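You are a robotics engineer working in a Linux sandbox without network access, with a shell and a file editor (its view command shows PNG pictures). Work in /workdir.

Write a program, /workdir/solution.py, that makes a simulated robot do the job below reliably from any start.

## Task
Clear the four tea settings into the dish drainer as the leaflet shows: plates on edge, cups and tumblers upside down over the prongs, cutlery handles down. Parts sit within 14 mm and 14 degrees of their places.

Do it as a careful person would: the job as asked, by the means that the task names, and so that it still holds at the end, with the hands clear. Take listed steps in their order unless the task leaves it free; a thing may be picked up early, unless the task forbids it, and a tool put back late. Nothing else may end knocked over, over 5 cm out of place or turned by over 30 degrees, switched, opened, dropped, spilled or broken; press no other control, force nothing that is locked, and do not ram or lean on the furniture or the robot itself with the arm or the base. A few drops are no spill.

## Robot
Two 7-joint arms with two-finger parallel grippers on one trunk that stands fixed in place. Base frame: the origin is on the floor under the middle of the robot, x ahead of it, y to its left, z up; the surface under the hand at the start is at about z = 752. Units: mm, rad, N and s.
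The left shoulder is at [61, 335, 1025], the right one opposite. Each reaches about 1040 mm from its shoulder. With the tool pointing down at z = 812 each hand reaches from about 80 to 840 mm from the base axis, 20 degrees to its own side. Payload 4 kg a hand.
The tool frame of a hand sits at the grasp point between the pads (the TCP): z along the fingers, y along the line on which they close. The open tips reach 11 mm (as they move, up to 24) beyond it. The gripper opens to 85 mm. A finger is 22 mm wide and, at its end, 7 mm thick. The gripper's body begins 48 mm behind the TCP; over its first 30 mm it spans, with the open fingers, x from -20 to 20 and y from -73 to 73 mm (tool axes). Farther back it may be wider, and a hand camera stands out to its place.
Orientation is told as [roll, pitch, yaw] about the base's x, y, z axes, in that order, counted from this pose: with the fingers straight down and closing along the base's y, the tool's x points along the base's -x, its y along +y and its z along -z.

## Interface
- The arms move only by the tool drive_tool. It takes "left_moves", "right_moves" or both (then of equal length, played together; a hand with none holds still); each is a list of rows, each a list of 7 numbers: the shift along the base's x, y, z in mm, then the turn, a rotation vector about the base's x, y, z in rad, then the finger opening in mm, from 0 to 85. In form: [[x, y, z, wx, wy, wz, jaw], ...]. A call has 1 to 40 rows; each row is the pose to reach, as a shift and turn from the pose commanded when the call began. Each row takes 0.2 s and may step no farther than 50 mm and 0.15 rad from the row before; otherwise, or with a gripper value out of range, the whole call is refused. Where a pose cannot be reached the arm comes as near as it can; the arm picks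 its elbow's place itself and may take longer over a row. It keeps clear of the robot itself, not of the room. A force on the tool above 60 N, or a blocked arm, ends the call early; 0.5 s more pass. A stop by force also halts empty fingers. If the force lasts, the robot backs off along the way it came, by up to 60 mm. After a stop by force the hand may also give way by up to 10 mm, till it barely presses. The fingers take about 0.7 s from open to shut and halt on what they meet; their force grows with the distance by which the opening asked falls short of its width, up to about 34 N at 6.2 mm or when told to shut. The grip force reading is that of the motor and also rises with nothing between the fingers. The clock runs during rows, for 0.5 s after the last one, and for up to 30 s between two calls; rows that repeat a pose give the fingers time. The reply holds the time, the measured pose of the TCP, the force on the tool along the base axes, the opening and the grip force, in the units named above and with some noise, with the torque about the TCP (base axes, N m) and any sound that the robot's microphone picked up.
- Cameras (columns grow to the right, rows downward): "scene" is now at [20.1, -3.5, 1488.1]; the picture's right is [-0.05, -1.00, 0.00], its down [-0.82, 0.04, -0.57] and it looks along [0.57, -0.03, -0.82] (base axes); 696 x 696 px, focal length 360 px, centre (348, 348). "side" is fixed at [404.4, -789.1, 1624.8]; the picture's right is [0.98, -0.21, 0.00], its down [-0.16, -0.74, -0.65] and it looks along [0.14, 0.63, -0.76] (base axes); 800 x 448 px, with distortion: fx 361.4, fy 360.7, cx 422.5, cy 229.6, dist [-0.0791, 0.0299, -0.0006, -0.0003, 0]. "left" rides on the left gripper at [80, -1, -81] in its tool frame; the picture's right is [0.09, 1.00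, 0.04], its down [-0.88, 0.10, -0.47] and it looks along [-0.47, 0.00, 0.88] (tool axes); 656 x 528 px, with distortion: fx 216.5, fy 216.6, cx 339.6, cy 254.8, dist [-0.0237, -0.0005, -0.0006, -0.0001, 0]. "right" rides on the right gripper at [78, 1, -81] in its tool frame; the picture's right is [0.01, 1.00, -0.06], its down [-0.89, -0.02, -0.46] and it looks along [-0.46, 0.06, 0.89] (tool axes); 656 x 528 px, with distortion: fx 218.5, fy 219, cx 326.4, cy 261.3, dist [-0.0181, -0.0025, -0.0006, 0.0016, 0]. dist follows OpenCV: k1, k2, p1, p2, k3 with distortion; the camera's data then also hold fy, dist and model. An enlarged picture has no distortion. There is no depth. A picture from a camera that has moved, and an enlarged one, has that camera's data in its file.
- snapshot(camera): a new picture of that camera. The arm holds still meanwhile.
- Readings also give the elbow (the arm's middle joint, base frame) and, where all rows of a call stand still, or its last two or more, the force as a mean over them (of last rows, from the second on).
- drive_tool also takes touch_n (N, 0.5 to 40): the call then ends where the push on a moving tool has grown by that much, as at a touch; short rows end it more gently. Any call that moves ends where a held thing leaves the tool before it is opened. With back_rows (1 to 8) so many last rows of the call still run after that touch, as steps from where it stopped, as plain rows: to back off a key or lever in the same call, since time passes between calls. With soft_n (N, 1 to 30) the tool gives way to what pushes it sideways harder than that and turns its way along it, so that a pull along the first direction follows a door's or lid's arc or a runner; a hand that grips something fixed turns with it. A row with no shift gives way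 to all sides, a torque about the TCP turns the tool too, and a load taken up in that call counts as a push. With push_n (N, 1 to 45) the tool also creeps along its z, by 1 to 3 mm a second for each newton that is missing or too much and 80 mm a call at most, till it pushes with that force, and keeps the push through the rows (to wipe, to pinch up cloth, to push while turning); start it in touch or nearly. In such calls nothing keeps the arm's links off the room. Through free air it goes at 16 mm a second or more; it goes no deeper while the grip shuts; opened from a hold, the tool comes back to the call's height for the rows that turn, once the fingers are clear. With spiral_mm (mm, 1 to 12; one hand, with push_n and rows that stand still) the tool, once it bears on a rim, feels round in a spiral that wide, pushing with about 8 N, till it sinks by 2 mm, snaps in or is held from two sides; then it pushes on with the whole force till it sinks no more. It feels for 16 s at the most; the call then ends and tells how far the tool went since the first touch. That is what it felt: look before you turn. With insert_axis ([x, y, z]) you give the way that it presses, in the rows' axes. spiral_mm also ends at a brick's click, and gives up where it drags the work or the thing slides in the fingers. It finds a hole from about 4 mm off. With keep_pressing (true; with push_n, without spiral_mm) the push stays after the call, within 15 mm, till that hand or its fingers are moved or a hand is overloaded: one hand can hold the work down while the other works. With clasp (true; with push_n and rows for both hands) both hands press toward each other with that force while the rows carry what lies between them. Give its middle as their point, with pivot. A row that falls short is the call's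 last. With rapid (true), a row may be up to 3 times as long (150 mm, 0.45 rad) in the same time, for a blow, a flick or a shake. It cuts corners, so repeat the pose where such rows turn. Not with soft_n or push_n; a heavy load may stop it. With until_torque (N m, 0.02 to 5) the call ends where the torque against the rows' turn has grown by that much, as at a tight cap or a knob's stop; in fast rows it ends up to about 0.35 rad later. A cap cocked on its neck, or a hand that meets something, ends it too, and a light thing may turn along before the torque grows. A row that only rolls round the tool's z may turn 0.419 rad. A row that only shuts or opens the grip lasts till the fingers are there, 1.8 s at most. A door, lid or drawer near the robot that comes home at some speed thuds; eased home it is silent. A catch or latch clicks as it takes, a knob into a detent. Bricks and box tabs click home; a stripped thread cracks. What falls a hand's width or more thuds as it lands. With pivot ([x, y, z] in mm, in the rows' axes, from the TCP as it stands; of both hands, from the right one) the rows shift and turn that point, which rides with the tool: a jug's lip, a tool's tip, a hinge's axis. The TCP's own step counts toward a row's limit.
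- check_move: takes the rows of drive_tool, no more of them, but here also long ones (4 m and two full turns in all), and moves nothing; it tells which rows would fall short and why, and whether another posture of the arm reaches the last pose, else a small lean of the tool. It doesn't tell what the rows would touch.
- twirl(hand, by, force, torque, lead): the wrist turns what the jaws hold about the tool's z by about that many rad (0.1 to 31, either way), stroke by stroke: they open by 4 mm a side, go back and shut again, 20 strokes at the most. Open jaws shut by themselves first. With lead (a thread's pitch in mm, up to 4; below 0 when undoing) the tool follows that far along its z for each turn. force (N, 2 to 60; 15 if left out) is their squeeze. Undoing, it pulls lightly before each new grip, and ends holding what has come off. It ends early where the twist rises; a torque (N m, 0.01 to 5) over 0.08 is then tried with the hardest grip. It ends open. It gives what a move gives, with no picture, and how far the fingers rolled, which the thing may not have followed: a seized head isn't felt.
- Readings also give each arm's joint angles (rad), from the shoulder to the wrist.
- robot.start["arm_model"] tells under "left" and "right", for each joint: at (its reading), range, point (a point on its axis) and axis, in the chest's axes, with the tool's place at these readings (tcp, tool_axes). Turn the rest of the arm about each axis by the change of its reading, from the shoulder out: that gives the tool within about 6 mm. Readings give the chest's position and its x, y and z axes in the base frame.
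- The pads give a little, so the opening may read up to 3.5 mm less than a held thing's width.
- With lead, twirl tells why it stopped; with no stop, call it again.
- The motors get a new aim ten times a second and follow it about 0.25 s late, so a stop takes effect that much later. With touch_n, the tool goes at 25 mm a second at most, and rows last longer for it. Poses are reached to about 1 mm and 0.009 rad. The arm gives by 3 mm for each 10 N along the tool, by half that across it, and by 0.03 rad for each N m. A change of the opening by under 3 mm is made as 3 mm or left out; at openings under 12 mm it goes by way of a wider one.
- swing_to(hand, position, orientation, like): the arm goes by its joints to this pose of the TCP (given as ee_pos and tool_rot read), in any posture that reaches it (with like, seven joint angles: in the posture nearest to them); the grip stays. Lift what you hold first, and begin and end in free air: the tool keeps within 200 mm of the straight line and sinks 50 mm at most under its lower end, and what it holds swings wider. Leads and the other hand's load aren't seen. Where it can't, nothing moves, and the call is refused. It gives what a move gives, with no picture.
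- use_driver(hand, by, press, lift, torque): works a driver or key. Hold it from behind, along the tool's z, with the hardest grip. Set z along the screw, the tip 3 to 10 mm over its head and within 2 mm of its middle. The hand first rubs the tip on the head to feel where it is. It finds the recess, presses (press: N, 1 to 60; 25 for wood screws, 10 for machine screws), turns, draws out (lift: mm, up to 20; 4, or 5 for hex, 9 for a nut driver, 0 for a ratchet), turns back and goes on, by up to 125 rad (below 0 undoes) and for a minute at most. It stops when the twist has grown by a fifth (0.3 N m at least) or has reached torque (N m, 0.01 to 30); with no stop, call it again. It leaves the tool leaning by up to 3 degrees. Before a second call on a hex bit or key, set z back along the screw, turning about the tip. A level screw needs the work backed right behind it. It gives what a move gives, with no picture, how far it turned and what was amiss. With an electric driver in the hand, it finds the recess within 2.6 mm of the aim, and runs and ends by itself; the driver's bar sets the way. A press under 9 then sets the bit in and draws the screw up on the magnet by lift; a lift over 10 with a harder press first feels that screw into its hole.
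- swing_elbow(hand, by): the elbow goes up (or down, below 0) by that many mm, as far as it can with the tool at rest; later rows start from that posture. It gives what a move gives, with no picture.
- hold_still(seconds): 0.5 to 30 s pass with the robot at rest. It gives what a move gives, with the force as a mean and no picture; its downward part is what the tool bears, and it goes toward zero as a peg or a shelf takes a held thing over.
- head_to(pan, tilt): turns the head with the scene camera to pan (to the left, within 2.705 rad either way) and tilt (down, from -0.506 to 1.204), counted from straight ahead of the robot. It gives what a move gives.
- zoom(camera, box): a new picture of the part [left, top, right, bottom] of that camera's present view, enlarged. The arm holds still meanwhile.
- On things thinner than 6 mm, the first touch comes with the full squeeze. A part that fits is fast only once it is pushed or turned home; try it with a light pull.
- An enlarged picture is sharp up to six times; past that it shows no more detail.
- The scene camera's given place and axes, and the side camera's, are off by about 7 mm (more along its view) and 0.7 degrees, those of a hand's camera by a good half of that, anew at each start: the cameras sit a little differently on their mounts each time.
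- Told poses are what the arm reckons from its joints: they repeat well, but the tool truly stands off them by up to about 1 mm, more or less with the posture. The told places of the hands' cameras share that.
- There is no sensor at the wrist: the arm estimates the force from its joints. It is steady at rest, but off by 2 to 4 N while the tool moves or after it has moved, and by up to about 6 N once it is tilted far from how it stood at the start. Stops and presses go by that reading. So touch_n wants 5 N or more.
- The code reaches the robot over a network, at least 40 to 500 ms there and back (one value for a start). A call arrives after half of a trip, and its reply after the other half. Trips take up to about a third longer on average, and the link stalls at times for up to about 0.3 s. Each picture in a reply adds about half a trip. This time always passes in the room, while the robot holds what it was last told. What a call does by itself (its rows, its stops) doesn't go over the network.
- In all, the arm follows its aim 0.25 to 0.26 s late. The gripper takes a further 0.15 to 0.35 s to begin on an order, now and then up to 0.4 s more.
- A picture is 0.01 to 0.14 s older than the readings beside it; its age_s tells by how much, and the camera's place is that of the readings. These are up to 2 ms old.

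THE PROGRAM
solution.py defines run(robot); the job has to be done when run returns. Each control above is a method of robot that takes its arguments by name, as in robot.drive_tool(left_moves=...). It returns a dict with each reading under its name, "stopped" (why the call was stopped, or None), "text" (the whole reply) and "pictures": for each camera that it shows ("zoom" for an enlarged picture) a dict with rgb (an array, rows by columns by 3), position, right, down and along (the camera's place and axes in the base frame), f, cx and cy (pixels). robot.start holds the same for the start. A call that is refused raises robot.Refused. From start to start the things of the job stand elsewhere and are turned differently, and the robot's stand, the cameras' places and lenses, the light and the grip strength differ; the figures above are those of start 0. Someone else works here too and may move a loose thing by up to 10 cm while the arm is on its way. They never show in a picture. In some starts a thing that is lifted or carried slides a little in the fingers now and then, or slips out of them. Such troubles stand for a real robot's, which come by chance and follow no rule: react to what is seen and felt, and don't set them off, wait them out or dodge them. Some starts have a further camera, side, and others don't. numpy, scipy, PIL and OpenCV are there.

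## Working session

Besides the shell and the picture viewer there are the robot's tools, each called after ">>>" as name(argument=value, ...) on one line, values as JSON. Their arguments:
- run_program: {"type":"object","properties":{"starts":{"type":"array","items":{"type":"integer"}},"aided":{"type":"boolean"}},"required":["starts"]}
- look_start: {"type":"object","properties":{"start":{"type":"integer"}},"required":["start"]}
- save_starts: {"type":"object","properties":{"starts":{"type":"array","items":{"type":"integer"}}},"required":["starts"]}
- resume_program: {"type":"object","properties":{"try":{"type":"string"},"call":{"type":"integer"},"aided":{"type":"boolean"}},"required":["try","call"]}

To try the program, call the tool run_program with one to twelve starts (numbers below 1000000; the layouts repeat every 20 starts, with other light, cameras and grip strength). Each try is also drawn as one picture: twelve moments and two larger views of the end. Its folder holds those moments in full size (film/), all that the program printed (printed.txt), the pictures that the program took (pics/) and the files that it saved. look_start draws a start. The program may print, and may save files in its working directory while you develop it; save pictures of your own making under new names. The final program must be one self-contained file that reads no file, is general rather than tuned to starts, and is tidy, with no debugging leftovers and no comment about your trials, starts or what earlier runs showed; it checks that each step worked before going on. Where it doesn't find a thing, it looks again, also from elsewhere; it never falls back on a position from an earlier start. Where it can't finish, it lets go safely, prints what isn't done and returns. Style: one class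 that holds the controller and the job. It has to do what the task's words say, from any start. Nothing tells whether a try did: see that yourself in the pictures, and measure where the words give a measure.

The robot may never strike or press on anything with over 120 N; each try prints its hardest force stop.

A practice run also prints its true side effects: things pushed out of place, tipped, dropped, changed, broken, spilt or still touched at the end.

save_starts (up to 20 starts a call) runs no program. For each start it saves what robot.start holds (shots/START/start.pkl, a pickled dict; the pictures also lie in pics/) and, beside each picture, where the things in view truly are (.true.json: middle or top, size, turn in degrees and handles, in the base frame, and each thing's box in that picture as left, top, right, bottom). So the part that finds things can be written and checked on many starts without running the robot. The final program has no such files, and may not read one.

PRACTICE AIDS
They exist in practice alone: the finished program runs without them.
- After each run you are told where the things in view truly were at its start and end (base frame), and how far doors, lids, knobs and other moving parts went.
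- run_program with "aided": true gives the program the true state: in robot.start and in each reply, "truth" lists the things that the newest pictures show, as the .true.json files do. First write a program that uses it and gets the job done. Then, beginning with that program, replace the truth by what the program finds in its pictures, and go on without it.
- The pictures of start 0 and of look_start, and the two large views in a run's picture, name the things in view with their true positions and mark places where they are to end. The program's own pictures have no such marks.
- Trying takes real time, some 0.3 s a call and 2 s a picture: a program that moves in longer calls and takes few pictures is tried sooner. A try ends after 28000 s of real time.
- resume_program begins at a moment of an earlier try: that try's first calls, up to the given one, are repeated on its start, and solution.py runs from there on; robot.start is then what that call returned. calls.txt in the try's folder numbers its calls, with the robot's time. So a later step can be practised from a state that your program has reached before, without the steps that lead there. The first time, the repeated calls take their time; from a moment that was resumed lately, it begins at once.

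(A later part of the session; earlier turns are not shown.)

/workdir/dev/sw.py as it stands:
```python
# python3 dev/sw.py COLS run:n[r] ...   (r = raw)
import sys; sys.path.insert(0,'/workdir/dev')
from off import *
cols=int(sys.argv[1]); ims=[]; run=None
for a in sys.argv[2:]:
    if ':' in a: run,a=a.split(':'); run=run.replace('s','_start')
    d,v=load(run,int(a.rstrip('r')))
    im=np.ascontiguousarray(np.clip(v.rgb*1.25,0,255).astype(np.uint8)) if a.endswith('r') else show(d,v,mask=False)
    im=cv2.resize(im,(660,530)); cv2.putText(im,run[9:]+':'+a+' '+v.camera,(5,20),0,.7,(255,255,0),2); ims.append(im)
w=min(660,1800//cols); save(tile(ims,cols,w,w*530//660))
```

```bash
cd /workdir; cat src/g_place.py; cat dev/l.sh; sh dev/l.sh 031s121 70 225 170
```

```text
    # --------------------------------------------------------------------- placing

    def plan_place(self, hand):
        thing = self.held[hand]
        return self.choose(hand, *self.placing_ways(hand, thing, thing.grip, thing.width, least=-1.0))

    def way_in(self, kind, goal, height):
        """The poses by which a thing goes from this height down into its place."""
        above, right = moved(goal, height * EZ), self.rack[:3, 0]
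        if kind in VESSELS:
            return np.array([above, goal])
        if kind == "plate":
            return moved(above, np.array([-3 * right, -3 * right - 24 * EZ, -32 * EZ, (2 - height) * EZ]))
        # Cutlery ends leaning on the hole's rim already, so that it does not topple and roll when let go.
        end = self.scale * CUTLERY[kind][0]
        rim = pose((end[0] + self.scale * (HOLE_TOP - HOLE_FLOOR)) * EX)
        leaning = rim @ pose(self.scale * PLAY_IN_HOLE[kind] * EZ, turn(EY, -LEAN_IN_HOLE[kind])) @ inverse(rim)
        over_hole = carry(above, (end[0], 0, -OFFSET_IN_HOLE)) - carry(above @ leaning, end)
        return np.array([moved(above @ leaning, over_hole), goal @ leaning])

    def set_down(self, hand, *way, doubt=6.0):
        """Lowers the held thing through poses, creeps on till it rests, and takes the push off it."""
        if self.descend(hand, *way[:-1], moved(way[-1], doubt * EZ)):
            self.drive(hand, moved(way[-1], -(doubt + 2) * EZ), stride=1, touch_n=6)
        self.log("touched", self.tool(hand)[2, 3] - way[-1][2, 3], self.state[hand + "_force"])  # DEBUG
        self.drive(hand, moved(self.tool(hand), 0.5 * EZ))

    def place(self, hand, plan):
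        """Lowers the held thing into its place, lets go and looks how it sits."""
        thing = self.held[hand]
        kind, goal = thing.kind, plan.way[2] @ thing.grip
        self.log("place", hand, self.free_place(hand, kind), "cost %.1f" % plan.cost, "z", plan.way[2][:3, 2], plan.q)  # DEBUG
        self.travel(plan)
        self.drive(hand, plan.way[1], stride=25)
        try:
            self.check_grip(hand, hand)
            self.check_drainer(hand)
            way = self.way_in(kind, goal, plan.way[1][2, 3] - plan.way[2][2, 3]) @ inverse(thing.grip)
            self.drive(hand, way[0])
            self.set_down(hand, *way[1:])
            self.log("seated at %.1f" % (thing.pose[2, 3] - goal[2, 3]), self.state[hand + "_force"])  # DEBUG
            if thing.pose[2, 3] - goal[2, 3] > 14:
                self.drive(hand, way[0], stride=25)
                raise RuntimeError(f"a {kind} did not go down into its place")
        except RuntimeError:
            self.drive(hand, moved(self.aim[hand], 70 * EZ), stride=25)
            raise
        thing.place = self.free_place(hand, kind)
        self.let_go(hand)
        if kind in ROUND:
            thing.pose = goal
        self.check_seat(hand, thing)

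    def let_go(self, hand):
        self.held[hand] = None
        self.grip(hand, self.opening(hand) + 9)
        self.drive(hand, self.aim[hand] @ pose((0, 0, -35)), stride=18)
        self.drive(hand, moved(self.aim[hand], 45 * EZ))

    def is_seated(self, thing, place, lenience=1.0):
        goal = self.places(thing.kind)[place, 0]
        shift = self.middle(thing) - carry(goal, self.scale * middle_of(thing.kind))
        twist = difference(self.nearest_twin(thing.kind, goal, thing.pose), thing.pose)[3:]
        length(shift) < 40 and self.log("SEAT", thing.kind, place, shift @ self.rack[:3, :3], twist @ self.rack[:3, :3] / DEG)  # DEBUG
        trust = (1, 1, ROLL_TRUST.get(thing.kind, 1))
        return max(length(shift) / SEATED_MM, length(twist * trust) / SEATED_RAD) < lenience

    def loose_poses(self, thing):
        """Rough poses that a thing may have taken in its place."""
        if thing.kind in CUTLERY:
            tries = product([0], (-6, 0, 6), (-9, -3, 3), np.arange(0, 360, 20) * DEG, *[np.arange(-3, 4) / 10] * 2)
            tries = np.array(list(tries))
            spun = nudged(pose(rotation=turn(EX, tries[:, 3])), tries * [1, 1, 1, 0, 1, 1])
            return self.places(thing.kind)[thing.place, 0] @ spun
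        centre = pose(self.scale * middle_of(thing.kind))
        play = (-14, -7, 0, 7, 14)
        shifts = ([0], [0], play) if thing.kind == "plate" else (play, play, [0])
        tries = np.array(list(product(*shifts, *[np.arange(-3, 4) * 0.08] * 2, [0])))
        return thing.pose @ centre @ nudged(np.eye(4), tries) @ inverse(centre)

    def check_seat(self, hand, thing, lenience=1.0):
        """Measures how a thing sits in its place, from more sides if in doubt; one that sits badly is to do again."""
        views = []
        for sight in ((0.0, 0.2), *SIGHTS[1:]):
            views.append(self.look_from_above(hand, self.middle(thing) + 20 * EZ, 240, 100, sight))
            views += self.look_at(thing, "scene")
            freedom = self.freedom(thing.kind, thing.pose, (3, 3, 1), (0.04, 0.04, 0.1 * (thing.kind in CUTLERY)))
            seen = self.refit(views, thing, freedom, self.loose_poses(thing)) > FOUND
            if seen and self.is_seated(thing, thing.place, lenience):
                return
        thing.place = None
        if not seen:
            self.forget(thing)
        raise RuntimeError(f"a {thing.kind} does not sit in its place")

    def plan_rest(self, hand, picker):
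        """Plans to set the held thing on a free spot of the table near the picker, as level as the grip allows."""
        thing, solids = self.held[hand], self.solids()
        spots = carry(self.rack, list(product(range(-440, 441, 20), range(-100, 161, 20), [0])))
        room = self.gap(spots[:, None] + 15 * EZ, 0, solids[1:])
        fitness = (np.minimum(room, 75 if thing.kind in VESSELS else 95) / 5
                   - length(spots - self.arm[picker].points[0], axis=1) / 200)
        chosen = []
        for k in np.argsort(-fitness):
            if room[k] > 30 and len(chosen) < 8 and all(length(spots[k] - spots[j]) > 70 for j in chosen):
                chosen.append(k)
        hinge, balls = thing.grip[1, :3], self.load_balls(thing)
        ways, costs = [], []
        for flip, tilt, spin in product((0, 180)[:1 + (thing.kind != "plate")], range(-90, 91, 10), range(0, 360, 30)):
            rotation = turn(EZ, spin * DEG) @ turn(EX, flip * DEG) @ turn(hinge, tilt * DEG)
            tool = pose(rotation=rotation) @ inverse(thing.grip)
            points = carry(tool, balls[:, :3])
            tools = moved(tool, spots[chosen] - np.r_[points.mean(0)[:2], (points[:, 2] - balls[:, 3]).min()])
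            ways += list(moved(tools[:, None], np.outer((90, 8, -9), EZ)))
            costs += list(abs(tilt) / (1 if thing.kind in VESSELS else 4) + flip / 90 - fitness[chosen])
        free = self.hand_gap(hand, np.array(ways)[:, 1], thing.width + 9, solids) > 12
        return self.choose(hand, ways, np.where(free, costs, np.inf))

    def put_down(self, hand):
        """Sets the held thing on the table, to be taken afresh so that the other hand comes to place it."""
        thing = self.held[hand]
        picker = hand if thing.kind in CUTLERY else OTHER[hand]
        plan = required(self.plan_rest(hand, picker), f"there is no room to put a {thing.kind} down")
        self.log("put down", hand, thing.kind, carry(inverse(self.rack), plan.way[2][:3, 3]), (plan.way[2] @ thing.grip)[2, :3])  # DEBUG
        self.travel(plan)
        self.drive(hand, plan.way[1], stride=25)
        self.set_down(hand, plan.way[2], doubt=12)
        self.forget(thing)
        thing.picker = picker
        self.let_go(hand)

    def empty(self, hand):
        """Makes sure that the hand holds nothing, and lets its next move open it."""
        if self.held[hand]:
            self.put_down(hand)
        self.jaw[hand] = 85.0

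    # --------------------------------------------------------------------- the job

    def holder(self, thing):
        return next((hand for hand in HANDS if self.held[hand] is thing), None)

    def is_covered(self, plate):
        return any(thing.kind in CUTLERY and self.is_waiting(thing)
                   and length(self.middle(thing) - self.middle(plate)) < 80 for thing in self.things)

    def stow(self, thing):
        """Takes a thing to its place, by way of the other hand if need be."""
        if thing.kind == "plate" and self.is_covered(thing):
            raise RuntimeError("cutlery still lies on a plate")
        for place in self.free_places(thing.kind):
            if not self.holder(thing) and self.is_seated(thing, place, 0.8):
                thing.place = place
                return
        hand = self.holder(thing) or self.pick(thing)
        plan = self.plan_place(hand)
        if not plan:
            hand = self.hand_over(hand)
            plan = self.plan_place(hand)
        if not plan:
            self.put_down(hand)
            raise RuntimeError(f"the {hand} hand does not reach the place for a {thing.kind}")
        self.place(hand, plan)

    def attempt(self, action, *arguments):
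        """Does an action and tells whether it worked."""
        try:
            action(*arguments)
        except (RuntimeError, self.robot.Refused) as trouble:
            print("Trouble:", trouble)
            self.log("TROUBLE", trouble); self.trouble(trouble)  # DEBUG
            return False
        return True

    def next_thing(self, kinds):
        """What to see to next: a held thing, a lost one, one that lies in the drainer, then the others in turn."""
        def rank(thing):
            if self.holder(thing) or thing.pose is None:
                return (-2 if self.holder(thing) else -1,)
            return not self.is_in_drainer(thing), thing.tries // 3, KINDS.index(thing.kind), thing.pose[1, 3] < 0, thing.pose[0, 3]

        return min((thing for thing in self.things if thing.place is None and thing.tries < TRIES
                    and (thing.kind in kinds or thing.pose is None)), key=rank, default=None)

    def stow_all(self, kinds):
        """Stows all things of these kinds; one that keeps failing in the hand is put down and taken afresh."""
        failures = 0
        while thing := self.next_thing(kinds):
            self.log("=====", thing.kind, thing.tries)  # DEBUG
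            self.variety = np.clip(thing.tries / 2 - 0.5, 0, 2.5)
            worked = self.attempt(self.search if thing.pose is None else self.stow, thing)
            thing.tries += not worked
            failures = failures + 1 if self.holder(thing) else 0
            if failures > 2 or (failures and thing.tries >= TRIES):
                self.attempt(self.put_down, self.holder(thing))

    def inspect(self, kinds, lenience):
        """Looks again at the stowed things of these kinds; those that have left their places are to do again."""
        hand = "right" if kinds[-1] in VESSELS else "left"
        stowed = [thing for thing in self.things if thing.kind in kinds and thing.place is not None]
        self.log("===== inspect")  # DEBUG
        self.attempt(self.park, OTHER[hand])
        for thing in sorted(stowed, key=lambda thing: (thing.kind, thing.place)):
            self.attempt(self.check_seat, hand, thing, lenience)

    def clear_table(self):
        """Takes the leaflet's steps in turn, and at last looks whether the cutlery has been shaken."""
        if any(self.attempt(self.take_bearings) for _ in range(3)):
            for kinds, lenience in zip(LEAFLET_STEPS + LEAFLET_STEPS[:1], (1.0, 1.0, 1.0, 1.3)):
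                self.stow_all(kinds)
                self.inspect(kinds, lenience)
                self.stow_all(kinds)
        self.finish()

    def finish(self):
        """Empties the hands, takes them clear and tells what is not done."""
        for hand in self.inner_first():
            any(self.attempt(self.empty, hand) for _ in range(3))
            self.attempt(self.park, hand)
        undone = [thing.kind for thing in self.things if thing.place is None]
        print("Not in the drainer: " + ", ".join(undone) if undone else "All four settings are in the drainer.")
# l.sh RUN [lines] [from_time] [width]: short log
awk -v t=${3:-0} '$1>=t' /workdir/runs/$(echo $1 | sed s/s/_start/)/log.txt | grep -v -E "refit (plate|cup|tumbler) 0\.[4-9]|=====|changed by as much|drainer 0\.[5-9]|seated at" | sed -E 's/ +/ /g; s/\[ /[/g; s/ \]/]/g; s/^( [0-9]+ (pick|place|meet) [^]]*\]( jaw [0-9]+)?).*/\1/; s/^( [0-9]+ (gripped|taken|touched) [^[]*).*/\1/' | cut -c1-${4:-130} | uniq | head -${2:-30}
 230 taken 23.5 want 23.7 
 233 place left 0 cost 1.6 z [0. 0. -1.]
 242 TROUBLE a spoon slipped out of the left hand
 257 SEARCH spoon 60 [0.]
 264 SEARCH spoon 61 [8.1 8. 7.5 11.1 7.5 7.4 5.7 10.8 11. 5.4 6.1 4.5]
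 264 SEARCH spoon 61 [0.]
 264 SEARCH spoon 61 [25.3 21.7 20.8 18.9 19.5]
 285 examined 64 [490.2 626.1 758.9] [27. 20.9 21.2 10.]
 285 SEARCH spoon 64 [0.]
 302 SEARCH spoon 65 [8.7 8.5 7.8 8.1 9.6 11.2 6.8 9.5 8.3 7.6 11. 12.]
 312 SEARCH spoon 66 [12.3 8.8 8.9 9.4 7.5 13.9 7.6 5.8 5.6 5.9 6.1 5.7]
 320 SEARCH spoon 67 [6.1 5.9 6.9 6.4 12.5 5.2 5.9 4.9 5.8 6.6 6.3 5.5]
 331 SEARCH spoon 68 [7.1 8.9 6.7 18.6 10.4 10.3 7. 9.9 6.2 5.9 5.1 6.]
 342 SEARCH spoon 69 [7.8 8.1 7.2 7.2 6.4 7.1 6.6 10.9 7.1 5.8 6.3 5.8]
 352 SEARCH spoon 70 [10.6 15.5 7. 6.6 6.2 6.6 6.2 5.9 5.7 7.5 5.8 5.9]
 361 SEARCH spoon 71 [5. 6.4 6.2 5.6 5.6 5.2 5.7 5. 5. 4.9 4.9 5.4]
 370 SEARCH spoon 72 [14.4 7.5 9.6 7.2 8.4 4.6 4.6 7.6 4.7 5.6 5.6 4.9]
 379 SEARCH spoon 73 [6.7 5.8 5.4 6.1 6.1 5.1 5.3 5.7 6.7 6.5 6.4 5.1]
 389 SEARCH spoon 74 [8. 6.3 7.4 7.5 8.5 6. 10.8 5.8 8.8 6.2 7.7 8.1]
 398 SEARCH spoon 75 [5.5 6.8 5.8 5.5 6.9 5.6 5.5 5.6 5.3 5. 5.4 4.3]
 407 SEARCH spoon 76 [6.5 6.8 5.5 7.4 5.9 6.5 5.5 5.3 6.2 6.9 9.3 7.1]
 415 SEARCH spoon 77 [8. 7.4 7.2 7.6 6.7 7. 6.2 6. 7.4 6.6 6.5 5.9]
 427 SEARCH spoon 78 [8.7 9.7 7.1 7. 6. 5.2 5.1 5. 5.4 5.8 6.8 6.5]
 436 SEARCH spoon 79 [7.3 7. 6.8 7.3 7.4 6.7 6.8 5.6 6.2 6.1 5.1 9.7]
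 444 SEARCH spoon 80 [7.6 6.2 6.3 6.3 6.4 6.5 6.8 6.7 7.3 6.4 6.5 5.5]
 444 TROUBLE a spoon is nowhere to be seen
 462 SEARCH spoon 88 [18.5 15.5]
 469 SEARCH spoon 89 [7.9 7.2 19.1 8.4 11. 8.7 17.6 7.4 11. 5. 9.3 6.4]
 469 SEARCH spoon 89 [0.]
 469 SEARCH spoon 89 [63.9 46.3 40. 31.5 36.8 34.4 27.4 29.6 27.7 31.9 26.4 22.8]
 488 v92 refit fork 0.06 [380. 339. 765.] y30 t2 | err [-5.1 -4.6 -0.2] y2 t9 [7.2 -28.4 8.3] d [0. 0. 0. 0. 0. 0.]
 488 examined 92 [406.7 389. 758.9] [67.4 37.5 50.7 38.3]
 488 v92 found spoon 0.67 [406. 389. 760.] y57 t5 | err [1.1 -0.7 -0.7] y58 t4 [-2.3 1.5 1.5]
 498 SEARCH fork 100 [35.4 27.8 24.5 22.5 21.6 23.1 18.8 18.8 17.8 20.1 22.1 17.]
 514 v103 refit spoon 0.68 [406. 389. 760.] y57 t5 | err [0.9 -1.1 -0.7] y58 t4 [-2.4 1.6 1.5] d [-0.2 -0.4 0. 0. -0. -0.]
 514 examined 103 [386. 344.7 758.9] [36.5 32. 51.4 36.7]
 514 v103 found fork 0.51 [385. 343. 763.] y2 t9 | err [-0.1 -0.7 -2.3] y2 t9 [-0.2 -2. 9.4]
 526 v104 refit fork 0.62 [583. -321. 765.] y13 t2 d [1.3 -0.1 0. -0. -0. 0.2]
 526 v104 refit spoon 0.71 [593. -361. 763.] y13 t2 d [1. -0.1 0. -0. -0. 0.1]
 526 pick right handle cost 0.3 z [-0. -0. -1.] jaw 19
 529 v105 refit fork 0.63 [583. -322. 765.] y14 t2 d [0.1 -0.5 0. -0. -0. 0.7]
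 529 v105 refit spoon 0.75 [593. -360. 763.] y13 t2 d [0.1 0.2 0. 0. 0. -0.1]
 533 gripped 6.3 want 6.0 
 535 meet cost 3.5 [287. 24. 170.]
 550 v108 FIT spoon 0.57 [494. -333. 894.] y90 t18 d [0.6 0.5 0. -1.7 0.2 -0.1] 0 0.66 0.51 0.52
 556 taken 23.5 want 23.7 
 559 place left 0 cost 1.6 z [-0. -0. -1.]
 570 v110 FIT spoon 0.48 [421. 190. 879.] y84 t92 d [-1. -0.7 -1.8 -1.7 0.3 0.] 0 0.54 0.37
 579 touched -1.87576381303154 
 586 v113 FIT spoon 0.55 [421. 190. 811.] y97 t95 d [-0.2 -1.8 1. -2.1 -1.8 -11.3] 0 0.61 0.47
 586 SEAT spoon 0 [1.1 -0.3 -0.9] [1.9 -5.2 -11.3]
 592 v114 refit spoon 0.75 [406. 388. 760.] y57 t5 | err [1.1 -1.8 -0.7] y58 t4 [-2.3 1.5 1.5] d [0.2 -0.7 0. 0. 0. 0.1]
 592 v114 refit fork 0.72 [384. 343. 763.] y2 t9 | err [-0.8 -1.3 -2.3] y2 t9 [-0.2 -2.1 9.4] d [-0.7 -0.6 0. 0. -0. 0.1]
 592 pick left shallow cost 3.3 z [-0.3 0.1 -1.] jaw 19
 596 v115 refit spoon 0.68 [406. 388. 760.] y57 t5 | err [1.2 -2. -0.7] y58 t4 [-2.7 1.8 1.5] d [0.1 -0.2 0. 0. 0. -0.5]
 596 v115 refit fork 0.65 [384. 343. 763.] y2 t9 | err [-0.7 -1.4 -2.3] y2 t9 [-0.2 -2. 9.4] d [0.1 -0.1 0. -0. -0. -0.]
 602 gripped 6.3 want 6.0 
 604 meet cost 3.3 [-296. 35. 196.]
 618 v118 FIT fork 0.50 [577. 331. 892.] y-89 t49 | err [0.6 0.1 -1.9] y-87 t50 [-0.6 7.4 5.5] d [0.1 0.2 -2.2 2.1 -2. 2.8] 0 0.55 0.26 0.55
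 626 taken 16.4 want 16.7 
 628 place right 3 cost 0.7 z [-0. -0. -1.]
 633 v120 FIT fork 0.48 [450. 56. 888.] y93 t91 | err [1.3 -1.2 -1.4] y90 t92 [0.1 7.9 -0.7] d [-0.7 -0.4 -0.4 -1. -0.2 0.1] 0 0.48 0.47
 641 touched -2.069817934838852 
 648 v123 FIT fork 0.56 [451. 63. 818.] y79 t98 | err [0.1 -1.4 -1.3] y84 t97 [1.5 7.5 -1.6] d [-0.7 0.5 0. -1.6 1. 0.9] 0 0.36 0.67
 648 SEAT fork 3 [-5.9 -1.1 -2.1] [-0.6 -8. 0.8]
 656 v124 refit fork 0.73 [597. 335. 765.] y-34 t2 | err [-0.3 -0.5 -0.2] y-34 t9 [-1.3 -1.3 8.1] d [0.6 0.7 0. -0. -0. 0.2]
 656 pick left handle cost 0.6 z [-0. 0. -1.] jaw 19
 660 v125 refit fork 0.69 [597. 335. 765.] y-34 t2 | err [-0.2 -0.9 -0.2] y-34 t9 [-1.3 -1.3 8.1] d [0.1 -0.4 0. 0. 0. 0.]
 663 gripped 5.7 want 6.0 
 666 meet cost 2.6 [-291. 36. 191.]
```

```bash
cd /workdir; sh dev/l.sh 031s121 12 205 200; echo ...; grep -n "short" runs/031_start121/log.txt | cut -c1-330 | head -20; sh dev/l.sh 031s121 75 845 170
```

```text
 208 v49 refit fork 0.57 [339. -323. 765.] y161 t2 | err [0.3 0.8 -0.2] y164 t9 [0.2 -0.3 8.] d [-2. 1.9 0. -0. 0. -2.7]
 208 v49 refit spoon 0.59 [353. -284. 763.] y-16 t2 | err [3.3 -1.5 0.3] y-16 t6 [0.4 1.2 2.] d [0.9 0.1 0. -0. 0. -0.4]
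 211 gripped 5.7 want 6.0 
 214 meet cost 3.3 [290. 24. 175.]
 224 v52 FIT spoon 0.53 [493. -336. 894.] y90 t25 | err [0.8 -0.5 1.2] y90 t27 [0.2 -1.2 2.3] d [0.1 -1.4 -0.2 -0.5 -0.2 0.1] 0 0.58 0.50 0.48
 230 taken 23.5 want 23.7 
 233 place left 0 cost 1.6 z [0. 0. -1.]
 242 TROUBLE a spoon slipped out of the left hand
 257 SEARCH spoon 60 [0.]
 264 SEARCH spoon 61 [8.1 8. 7.5 11.1 7.5 7.4 5.7 10.8 11. 5.4 6.1 4.5]
 264 SEARCH spoon 61 [0.]
 264 SEARCH spoon 61 [25.3 21.7 20.8 18.9 19.5]
...
51: 138    short: right stopped in row 11 (right hand): the force on the tool changed by as much as was asked; the commanded pose now lies on the row's line, as far along as the tool got [-0.1 -0.6 -8.8 -0.  -0.   0. ] [ 0.8  0.7 -0.1  1.4  0.1  1.1 -2.7] ['clock: 138.4', "right joints allow a turn about the tool's z of: [1.222,
70: 192    short: right stopped in row 9 (right hand): the force on the tool changed by as much as was asked; the commanded pose now lies on the row's line, as far along as the tool got [-0.1  0.3 -8.8  0.   0.  -0. ] [ 0.9  0.8 -0.   1.2  0.1  1.2 -2.7] ['clock: 191.9', "right joints allow a turn about the tool's z of: [1.047, 
156: 579    short: left stopped in row 12 (left hand): the force on the tool changed by as much as was asked; the commanded pose now lies on the row's line, as far along as the tool got [ 0.5  0.1 -6.1 -0.   0.  -0. ] [ 0.   0.5 -0.4  2.   0.2  0.7  1.1] ['clock: 578.6', "left joints allow a turn about the tool's z of: [2.793, -
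168: 600    short: left stopped in row 4 (left hand): the force on the tool changed by as much as was asked; the commanded pose now lies on the row's line, as far along as the tool got [-0.8 -0.  -3.5  0.   0.   0. ] [ 0.1  0.7  0.1  2.   0.1  0.7 -0.2] ['clock: 600.0', "left joints allow a turn about the tool's z of: [4.363, -4
176: 641    short: right stopped in row 12 (right hand): the force on the tool changed by as much as was asked; the commanded pose now lies on the row's line, as far along as the tool got [ 0.4  0.1 -5.9  0.   0.   0. ] [0.8 0.8 0.1 1.2 0.  1.2 0.6] ['clock: 641.1', "right joints allow a turn about the tool's z of: [4.363, -2.96
194: 698    short: right stopped in row 14 (right hand): the force on the tool changed by as much as was asked; the commanded pose now lies on the row's line, as far along as the tool got [-0.1  0.3 -5.   0.  -0.  -0. ] [ 0.9  0.9  0.1  1.  -0.   1.3  0.6] ['clock: 698.2', "right joints allow a turn about the tool's z of: [4.189
212: 763    short: left stopped in row 13 (left hand): the force on the tool changed by as much as was asked; the commanded pose now lies on the row's line, as far along as the tool got [ 0.7  0.8 -4.9 -0.   0.  -0. ] [-0.1  0.5 -0.5  1.8  0.2  0.8  1.2] ['clock: 763.4', "left joints allow a turn about the tool's z of: [2.618, -
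230: 828    short: left stopped in row 14 (left hand): the force on the tool changed by as much as was asked; the commanded pose now lies on the row's line, as far along as the tool got [ 0.1 -0.4 -5.   0.  -0.  -0. ] [-0.   0.5 -0.5  1.8  0.1  0.8  1.2] ['clock: 827.8', "left joints allow a turn about the tool's z of: [2.793, -
256: 932    short: left stopped in row 17 (left hand): the force on the tool changed by as much as was asked; the commanded pose now lies on the row's line, as far along as the tool got [  0.1  -1.6 -13.9  -0.   -0.    0. ] [ 0.1  1.1  0.7  1.  -0.6  1.1 -2.2] ['clock: 932.1', "left joints allow a turn about the tool's z of: [5.
266: 979    short: left stopped in row 4 (left hand): the force on the tool changed by as much as was asked; the commanded pose now lies on the row's line, as far along as the tool got [-0.5  0.3 -6.1 -0.  -0.  -0. ] [-0.3  1.2 -0.7  0.9  0.8  1.2  0.3] ['clock: 978.9', "left joints allow a turn about the tool's z of: [2.967, -4
270:1007    short: right None [-4.9  3.7 -2.  -0.   0.   0. ] [ 0.1  1.5 -1.1  1.  -0.2  0.9  1.2] ['clock: 1006.9', "right joints allow a turn about the tool's z of: [4.538, -2.443]"]
272:1008    short: right None [ 4.8 -4.3  1.8  0.  -0.  -0. ] [ 0.1  1.5 -1.1  1.  -0.2  0.9  1.2] ['clock: 1008.5', "right joints allow a turn about the tool's z of: [4.538, -2.443]"]
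285:1050    short: left stopped in row 15 (left hand): the force on the tool changed by as much as was asked; the commanded pose now lies on the row's line, as far along as the tool got [ -0.5   0.2 -16.7  -0.   -0.   -0. ] [-0.4  1.1 -0.6  1.   0.6  1.1  2. ] ['clock: 1050.2', "left joints allow a turn about the tool's z of: [1
298:1128    short: right None [-1.9  2.6 -5.2 -0.   0.   0. ] [ 0.6  0.9 -0.1  1.  -0.7  0.8  1.3] ['clock: 1128.5', "right joints allow a turn about the tool's z of: [4.538, -2.443]"]
300:1131    short: right None [ 1.8 -2.5  5.3  0.  -0.   0. ] [ 0.6  0.9 -0.1  1.  -0.7  0.9  1.3] ['clock: 1130.9', "right joints allow a turn about the tool's z of: [4.538, -2.443]"]
308:1157    short: left stopped in row 16 (left hand): the force on the tool changed by as much as was asked; the commanded pose now lies on the row's line, as far along as the tool got [  0.1  -0.  -15.4  -0.    0.    0. ] [-0.1  1.1  0.1  0.9 -0.1  1.1 -1.4] ['clock: 1157.2', "left joints allow a turn about the tool's z of: [4
333:1230    short: left stopped in row 14 (left hand): the force on the tool changed by as much as was asked; the commanded pose now lies on the row's line, as far along as the tool got [-0.7 -0.  -3.7  0.   0.  -0. ] [ 0.   0.8 -1.   1.5  1.   1.3  2.1] ['clock: 1230.5', "left joints allow a turn about the tool's z of: [1.047, 
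346:1273    short: left stopped in row 14 (left hand): the force on the tool changed by as much as was asked; the commanded pose now lies on the row's line, as far along as the tool got [ 0.9 -0.  -2.3 -0.   0.   0. ] [ 0.4  0.7 -0.4  1.4  0.6  1.1 -0.9] ['clock: 1272.7', "left joints allow a turn about the tool's z of: [4.189, 
360:1311    short: right stopped in row 11 (right hand): the force on the tool changed by as much as was asked; the commanded pose now lies on the row's line, as far along as the tool got [ 0.7 -0.4 -8.2 -0.   0.  -0. ] [ 0.4  0.7 -0.4  1.4  0.2  0.8  2.2] ['clock: 1311.4', "right joints allow a turn about the tool's z of: [6.28
377:1350    short: right stopped in row 7 (right hand): the force on the tool changed by as much as was asked; the commanded pose now lies on the row's line, as far along as the tool got [ -0.7   0.4 -11.3   0.   -0.   -0. ] [ 0.3  0.8 -0.4  1.2  0.1  1.1  2.4] ['clock: 1350.1', "right joints allow a turn about the tool's z of: 
 849 gripped 4.4 want 6.0 
 851 meet cost 11.5 [-288. 36. 201.]
 871 v158 FIT spoon 0.47 [577. 325. 888.] y-94 t43 | err [0.3 -1.1 -1.3] y-92 t44 [3. 1.4 1.6] d [0.4 -5.6 -6.1 2.2 0.5 -4.5] 0 0.59 0.23 0.60
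 874 v161 FIT spoon 0.51 [579. 337. 900.] y-95 t43 | err [0.8 -1.3 -1.4] y-92 t44 [3.4 3.1 3.3] d [0.3 -5.5 -6.3 2.1 0. -4.6] 0 0.55 0.37 0.57
 880 taken 18.5 want 23.7 
 883 TROUBLE the right hand did not get hold of a spoon
 883 meet cost 10.1 [-272. -56. 200.]
 895 v164 FIT spoon 0.62 [487. 327. 894.] y-90 t44 | err [1.5 -0.7 -0.8] y-89 t45 [0.3 0.6 0.6] d [1.1 -0. 0.7 -0.3 -1. 2.7] 0 0.65 0.66 0.53
 902 taken 18.9 want 23.7 
 905 TROUBLE the right hand did not get hold of a spoon
 905 meet cost 7.3 [-287. 35. 200.]
 911 v167 FIT spoon 0.63 [576. 331. 893.] y-92 t44 | err [1.8 -0.8 -1.7] y-90 t44 [1.8 1. 1.] d [-0.6 -0.4 -0.7 0.3 1.6 -2.6] 0 0.63 0.60 0.61
 918 taken 18.5 want 23.7 
 922 TROUBLE the right hand did not get hold of a spoon
 922 put down left spoon [-435.8 164.7 31.4] [0. 0. 1.]
 932 touched -0.06629726053108698 
 949 SEARCH spoon 175 [73.8 43.2 38.6 33.9 32.7 40.5 62.6 61.8 27.4 23.3 29. 25.]
 964 examined 178 [711.9 411.2 758.9] [69.8 38.2 53.8 50.8]
 964 v178 found spoon 0.70 [719. 416. 749.] y-28 t3 | err [0.4 -1.6 -0.8] y-29 t5 [0.8 1.7 5.2]
 972 v179 refit spoon 0.72 [720. 416. 749.] y-29 t3 | err [1.2 -1.7 -0.8] y-29 t5 [0.8 1.8 5.2] d [0.9 -0.1 0. -0. -0. -0.2]
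 972 pick left shallow cost 2.5 z [0. 0.1 -1.] jaw 19
 975 v180 refit spoon 0.67 [719. 417. 749.] y-28 t3 | err [0.1 -1.3 -0.8] y-29 t5 [0.7 1.5 5.2] d [-1.1 0.4 0. -0. 0. 0.3]
 981 gripped 5.7 want 6.0 
 983 meet cost 10.2 [-262. -27. 170.]
1000 v183 FIT spoon 0.64 [485. 327. 895.] y-68 t33 | err [-0.5 -1.5 0.9] y-67 t26 [1.3 0.5 -0.2] d [0.1 0.2 0.9 -0.9 1.6 -0.2] 0 0.64 0.37 0.81
1007 short: right None [-4.9 3.7 -2. -0. 0. 0.] [0.1 1.5 -1.1 1. -0.2 0.9 1.2] ['clock: 1006.9', "right joints allow a turn about the tool's z of: [4.538, -2.443]"]
1007 taken 0.0 want 23.7 [1.6, -6.5, 4.3] [-3.5, 3.4, -2.3]
1008 short: right None [4.8 -4.3 1.8 0. -0. -0.] [0.1 1.5 -1.1 1. -0.2 0.9 1.2] ['clock: 1008.5', "right joints allow a turn about the tool's z of: [4.538, -2.443]"]
1010 TROUBLE the right hand did not get hold of a spoon
1010 meet cost 7.5 [-262. -27. 170.] [-0.5 0.8 -0.6 1.3 0.1 1.5 1.3] [0. 1.4 -1.2 1. -0.2 0.9 1.2]
1015 v186 FIT spoon 0.65 [485. 328. 893.] y-68 t35 | err [-0.6 -1.3 0.3] y-67 t29 [3.9 1.5 -0.9] d [-0.2 0.4 -0.6 -1.2 2.1 -0.2] 0 0.59 0.46 0.81
1022 taken 18.1 want 23.7 [-0.2, -2.7, 3.2] [-1.7, 0.3, 0.0]
1025 TROUBLE the right hand did not get hold of a spoon
1025 meet cost 8.6 [-263. -27. 170.] [-0.5 0.8 -0.6 1.3 0.1 1.5 1.3] [0. 1.4 -1.2 1. -0.2 0.9 1.1]
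1030 v189 FIT spoon 0.68 [486. 327. 894.] y-68 t35 | err [-0.4 -1.7 0.2] y-68 t29 [1.1 1.5 3.1] d [0.2 -0.3 0. 0.2 0.3 -0.3] 0 0.56 0.61 0.81
1038 taken 18.5 want 23.7 [-2.0, 0.0, 3.2] [-0.4, -1.0, -0.1]
1040 TROUBLE the right hand did not get hold of a spoon
1040 put down left spoon [-442.6 159.3 23.6] [-0. -0. 1.]
1050 touched 2.677495625009101 [-0.3, -0.4, 0.3]
1073 SEARCH spoon 197 [59.5 37.2 29.6 25.5 24.9 25.5 30.7 26.2 25.2 24.9 39.5 23.9]
1088 examined 200 [711.9 411.4 758.9] [66.4 37.5 50.1 40.2]
1088 v200 found spoon 0.66 [719. 417. 749.] y-120 t3 | err [0.4 -0.9 -1.3] y-121 t0 [-2. 1.3 4.7]
1095 v201 refit spoon 0.85 [719. 417. 749.] y-121 t3 | err [0. -1.3 -1.3] y-121 t0 [-1.8 1.2 4.7] d [-0.4 -0.4 0. 0. -0. -0.2]
1095 pick left shallow cost 3.0 z [-0. 0. -1.] jaw 19 [-0.2 1.1 -0.1 0.7 0.1 1.4 -1.]
1099 v202 refit spoon 0.76 [720. 418. 749.] y-120 t3 | err [1.2 0.1 -1.3] y-121 t0 [-2.1 1.4 4.7] d [1.2 1.3 0. -0. 0. 0.4]
1104 gripped 6.3 want 6.0 [0.8, -0.7, 0.2]
1107 meet cost 9.4 [-288. 36. 201.] [-0.5 0.9 -0.1 1.3 -0.6 1.4 -0.9] [0.4 0.9 -0.6 1. -0.3 0.8 1.1]
1121 v205 FIT spoon 0.58 [577. 330. 893.] y-93 t46 | err [1.2 -1.9 0.1] y-92 t46 [-1.3 1.5 1.3] d [1.1 -0.4 -0.1 -0.6 -0.7 -1.9] 0 0.54 0.67 0.51
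1128 short: right None [-1.9 2.6 -5.2 -0. 0. 0.] [0.6 0.9 -0.1 1. -0.7 0.8 1.3] ['clock: 1128.5', "right joints allow a turn about the tool's z of: [4.538, -2.443]"]
1128 taken 0.0 want 23.7 [-3.5, -3.0, 7.5] [2.8, 2.7, -5.5]
1131 short: right None [1.8 -2.5 5.3 0. -0. 0.] [0.6 0.9 -0.1 1. -0.7 0.9 1.3] ['clock: 1130.9', "right joints allow a turn about the tool's z of: [4.538, -2.443]"]
1131 TROUBLE the right hand did not get hold of a spoon
1131 meet cost 9.5 [-274. -55. 201.] [-0.7 0.8 -0.1 1.7 -0.7 1.3 -0.7] [0.5 0.7 -0.2 1.5 -1.1 0.7 1.7]
1138 v208 FIT spoon 0.52 [486. 328. 893.] y-91 t52 | err [0.5 -1.5 -0.] y-87 t53 [4. 0.5 0.2] d [0.4 -0.1 -0.5 1. 0.1 0.9] 0 0.51 0.42 0.58
1146 taken 18.5 want 23.7 [-0.9, -1.2, 2.7] [-0.3, -2.6, 0.3]
1148 TROUBLE the right hand did not get hold of a spoon
1148 put down left spoon [-452. 157.7 23.8] [0. 0. 1.]
1157 touched 1.4370094301189056 [1.1, -1.1, 0.3]
1169 v210 FIT fork 0.69 [468. 193. 817.] y63 t95 | err [-0.3 0.7 -1.2] y76 t98 [0.5 10.2 -1.9] d [0.6 0.1 -0.3 -1.4 1. 3.1] 0 0.43 0.89
1169 SEAT fork 0 [-7.7 -1. -2.9] [-2.5 -5.2 12.6]
1174 v212 FIT fork 0.60 [463. 149. 818.] y73 t97 | err [6.1 42.3 -1.4] y80 t97 [1. 8.6 -1.7] d [0.4 -0.8 0.4 -2.1 0.6 3.2] 0 0.42 0.71
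1174 SEAT fork 1 [-7.2 -0.1 -2.1] [-1.7 -6.8 9.]
1177 v214 FIT fork 0.55 [457. 105. 818.] y78 t97 | err [-0.4 -2. -1.4] y80 t97 [1.6 8.5 -1.7] d [1.2 -1.7 1. -0.9 -2.1 0.4] 0 0.36 0.67
1177 SEAT fork 2 [-5.6 -1. -2.1] [-1. -6.9 6.]
1180 v216 FIT fork 0.55 [451. 62. 817.] y80 t97 | err [-0.3 -1.5 -1.6] y83 t97 [1.8 8. -1.7] d [-0.4 -0.1 -0.3 0.5 -0.5 -1.4] 0 0.43 0.64
1180 SEAT fork 3 [-5.8 -1.5 -2.4] [-0.3 -7.5 -0.7]
1184 v218 FIT spoon 0.58 [421. 191. 811.] y85 t94 d [0.4 1.5 -0.1 1.6 0.5 -6.7] 0 0.61 0.47
1184 SEAT spoon 0 [-0.5 -0.1 -1.] [0.8 -3.9 -17.9]
1188 v220 FIT spoon 0.52 [411. 106. 812.] y77 t97 | err [-0.4 -1.3 0.2] y85 t96 [2. 0.3 -0.1] d [-1. 0.7 0.5 -0.5 1.2 4.2] 0 0.51 0.49
1188 SEAT spoon 2 [-0.6 0.1 0.4] [-1.1 -6.9 7.2]
1191 v222 FIT spoon 0.49 [406. 65. 813.] y87 t95 | err [0.8 0.6 0.5] y77 t96 [3.3 2.5 -0.4] d [0. 0.1 -0.3 -0.6 2.4 -1.] 0 0.48 0.48
1191 SEAT spoon 3 [-2.3 0.6 0.7] [0.3 -4.6 0.8]
1195 pick left rim cost 0.2 z [-0.5 0.2 -0.9] jaw 22 [0.1 0.8 -0.1 1.4 0.2 1.5 -1.5]
1202 gripped 11.5 want 4.0 [1.5, -1.2, 3.8]
1206 place left 0 cost 2.7 z [0.2 0.3 -0.9] [0.1 0.6 -0.7 1.2 0.7 1.6 2.4]
```

```bash
cd /workdir; sh dev/l.sh 031s121 12 835 200; sh dev/l.sh 031s121 8 190 200; grep -E "taken" runs/0[23]*_*/log.txt | awk '{for(i=1;i<=NF;i++) if($i=="taken") print $(i+1), $(i+3)}' | awk '$2>20 && $2<30 {printf "%.0f\n", $1-$2}' | sort -n | uniq -c; python3 -W ignore dev/sw.py 3 031s121:156:161 
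```

```text
 835 v153 FIT fork 0.64 [463. 150. 817.] y69 t95 | err [-5.3 -41.9 -0.8] y76 t98 [1.3 10.8 -2.] d [-0.2 2. 0.6 1.6 1.4 5.6] 0 0.20 0.65
 835 SEAT fork 1 [-8. -0.6 -2.5] [-1.4 -4.6 5.9]
 839 v154 refit spoon 0.61 [406. 391. 760.] y60 t5 | err [0.3 0.7 -0.7] y59 t16 [0. -3.1 -12.8] d [0.1 2.7 0. -0. -0. 3.]
 839 pick left shallow cost 4.7 z [-0. -0.1 -1.] jaw 19
 842 v155 refit spoon 0.60 [405. 390. 760.] y60 t5 | err [-0.6 -0.1 -0.7] y59 t16 [0. -3.1 -12.8] d [-0.9 -0.8 0. 0. -0. 0.]
 849 gripped 4.4 want 6.0 
 851 meet cost 11.5 [-288. 36. 201.]
 871 v158 FIT spoon 0.47 [577. 325. 888.] y-94 t43 | err [0.3 -1.1 -1.3] y-92 t44 [3. 1.4 1.6] d [0.4 -5.6 -6.1 2.2 0.5 -4.5] 0 0.59 0.23 0.60
 874 v161 FIT spoon 0.51 [579. 337. 900.] y-95 t43 | err [0.8 -1.3 -1.4] y-92 t44 [3.4 3.1 3.3] d [0.3 -5.5 -6.3 2.1 0. -4.6] 0 0.55 0.37 0.57
 880 taken 18.5 want 23.7 
 883 TROUBLE the right hand did not get hold of a spoon
 883 meet cost 10.1 [-272. -56. 200.]
 192 touched 0.8472946705796858 
 199 v47 FIT spoon 0.51 [412. 105. 812.] y83 t96 | err [0.6 -1.9 -0.3] y84 t96 [-0.8 0.8 -0.1] d [0.8 -0.3 -0.9 -2.7 0.8 3.] 0 0.55 0.44
 199 SEAT spoon 2 [-0.1 1.2 -0.1] [-0.2 -6.3 3.]
 204 v48 refit fork 0.66 [341. -325. 765.] y164 t2 | err [2.3 -1. -0.2] y164 t9 [1. 2.3 8.] d [0.4 0.4 0. -0. -0. -0.]
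 204 v48 refit spoon 0.72 [352. -284. 763.] y-16 t2 | err [2.4 -1.6 0.3] y-16 t6 [0.3 0.8 2.] d [1.6 -1.1 0. 0. -0. 1.]
 204 pick right handle cost 1.5 z [-0.2 0.1 -1.] jaw 19
 208 v49 refit fork 0.57 [339. -323. 765.] y161 t2 | err [0.3 0.8 -0.2] y164 t9 [0.2 -0.3 8.] d [-2. 1.9 0. -0. 0. -2.7]
 208 v49 refit spoon 0.59 [353. -284. 763.] y-16 t2 | err [3.3 -1.5 0.3] y-16 t6 [0.4 1.2 2.] d [0.9 0.1 0. -0. 0. -0.4]
      2 -24
      1 -15
      1 -6
      5 -5
     67 -0
    105 0Traceback (most recent call last):
  File "/workdir/dev/sw.py", line 6, in <module>
    if ':' in a: run,a=a.split(':'); run=run.replace('s','_start')
                 ^^^^^
ValueError: too many values to unpack (expected 2)
```

View /workdir/dev/m.png

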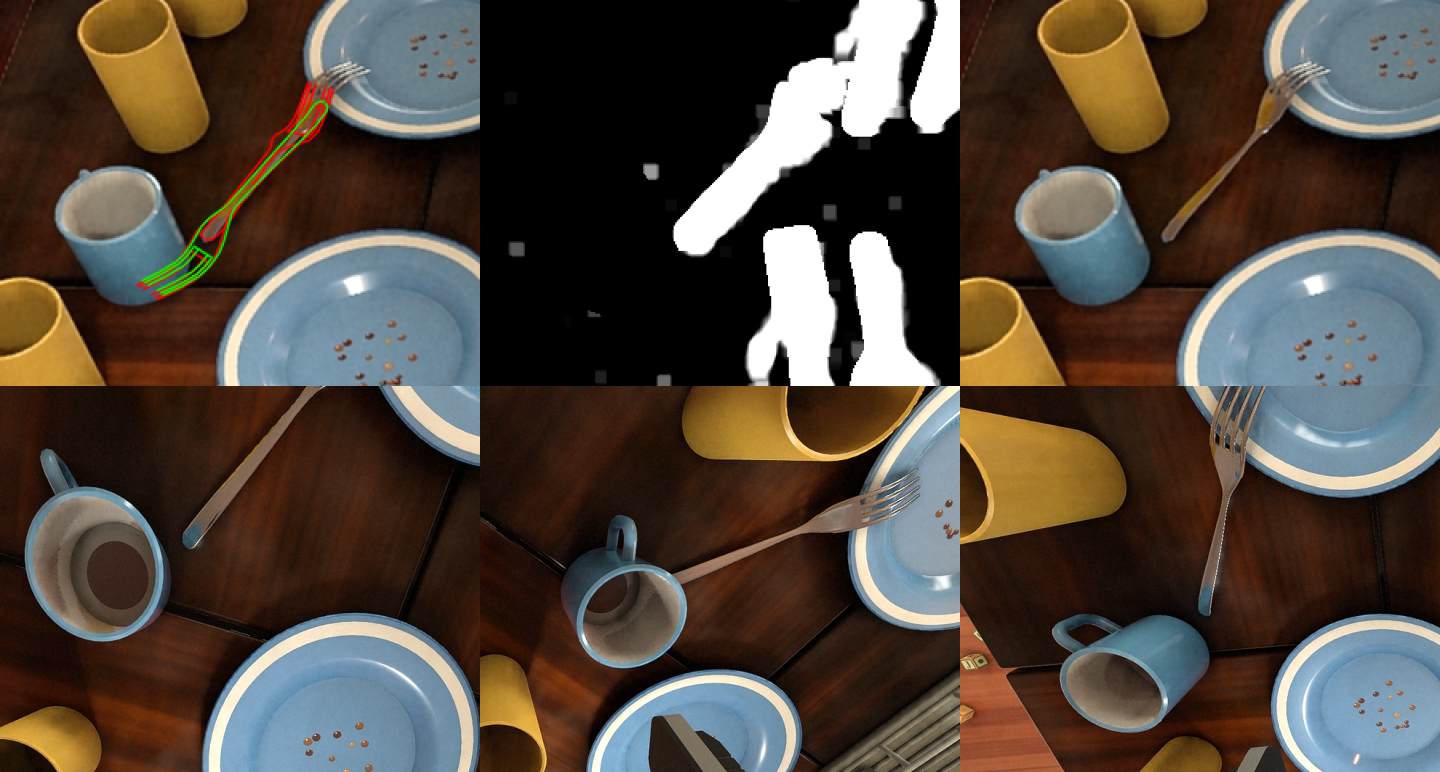

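```bash
cd /workdir; cat dev/sw.py; python3 -W ignore dev/sw.py 3 031s121:155 159 160 161 181 182
```

```text
# python3 dev/sw.py COLS run:n[r] ...   (r = raw)
import sys; sys.path.insert(0,'/workdir/dev')
from off import *
cols=int(sys.argv[1]); ims=[]; run=None
for a in sys.argv[2:]:
    if ':' in a: run,a=a.split(':'); run=run.replace('s','_start')
    d,v=load(run,int(a.rstrip('r')))
    im=np.ascontiguousarray(np.clip(v.rgb*1.25,0,255).astype(np.uint8)) if a.endswith('r') else show(d,v,mask=False)
    im=cv2.resize(im,(660,530)); cv2.putText(im,run[9:]+':'+a+' '+v.camera,(5,20),0,.7,(255,255,0),2); ims.append(im)
w=min(660,1800//cols); save(tile(ims,cols,w,w*530//660))
```

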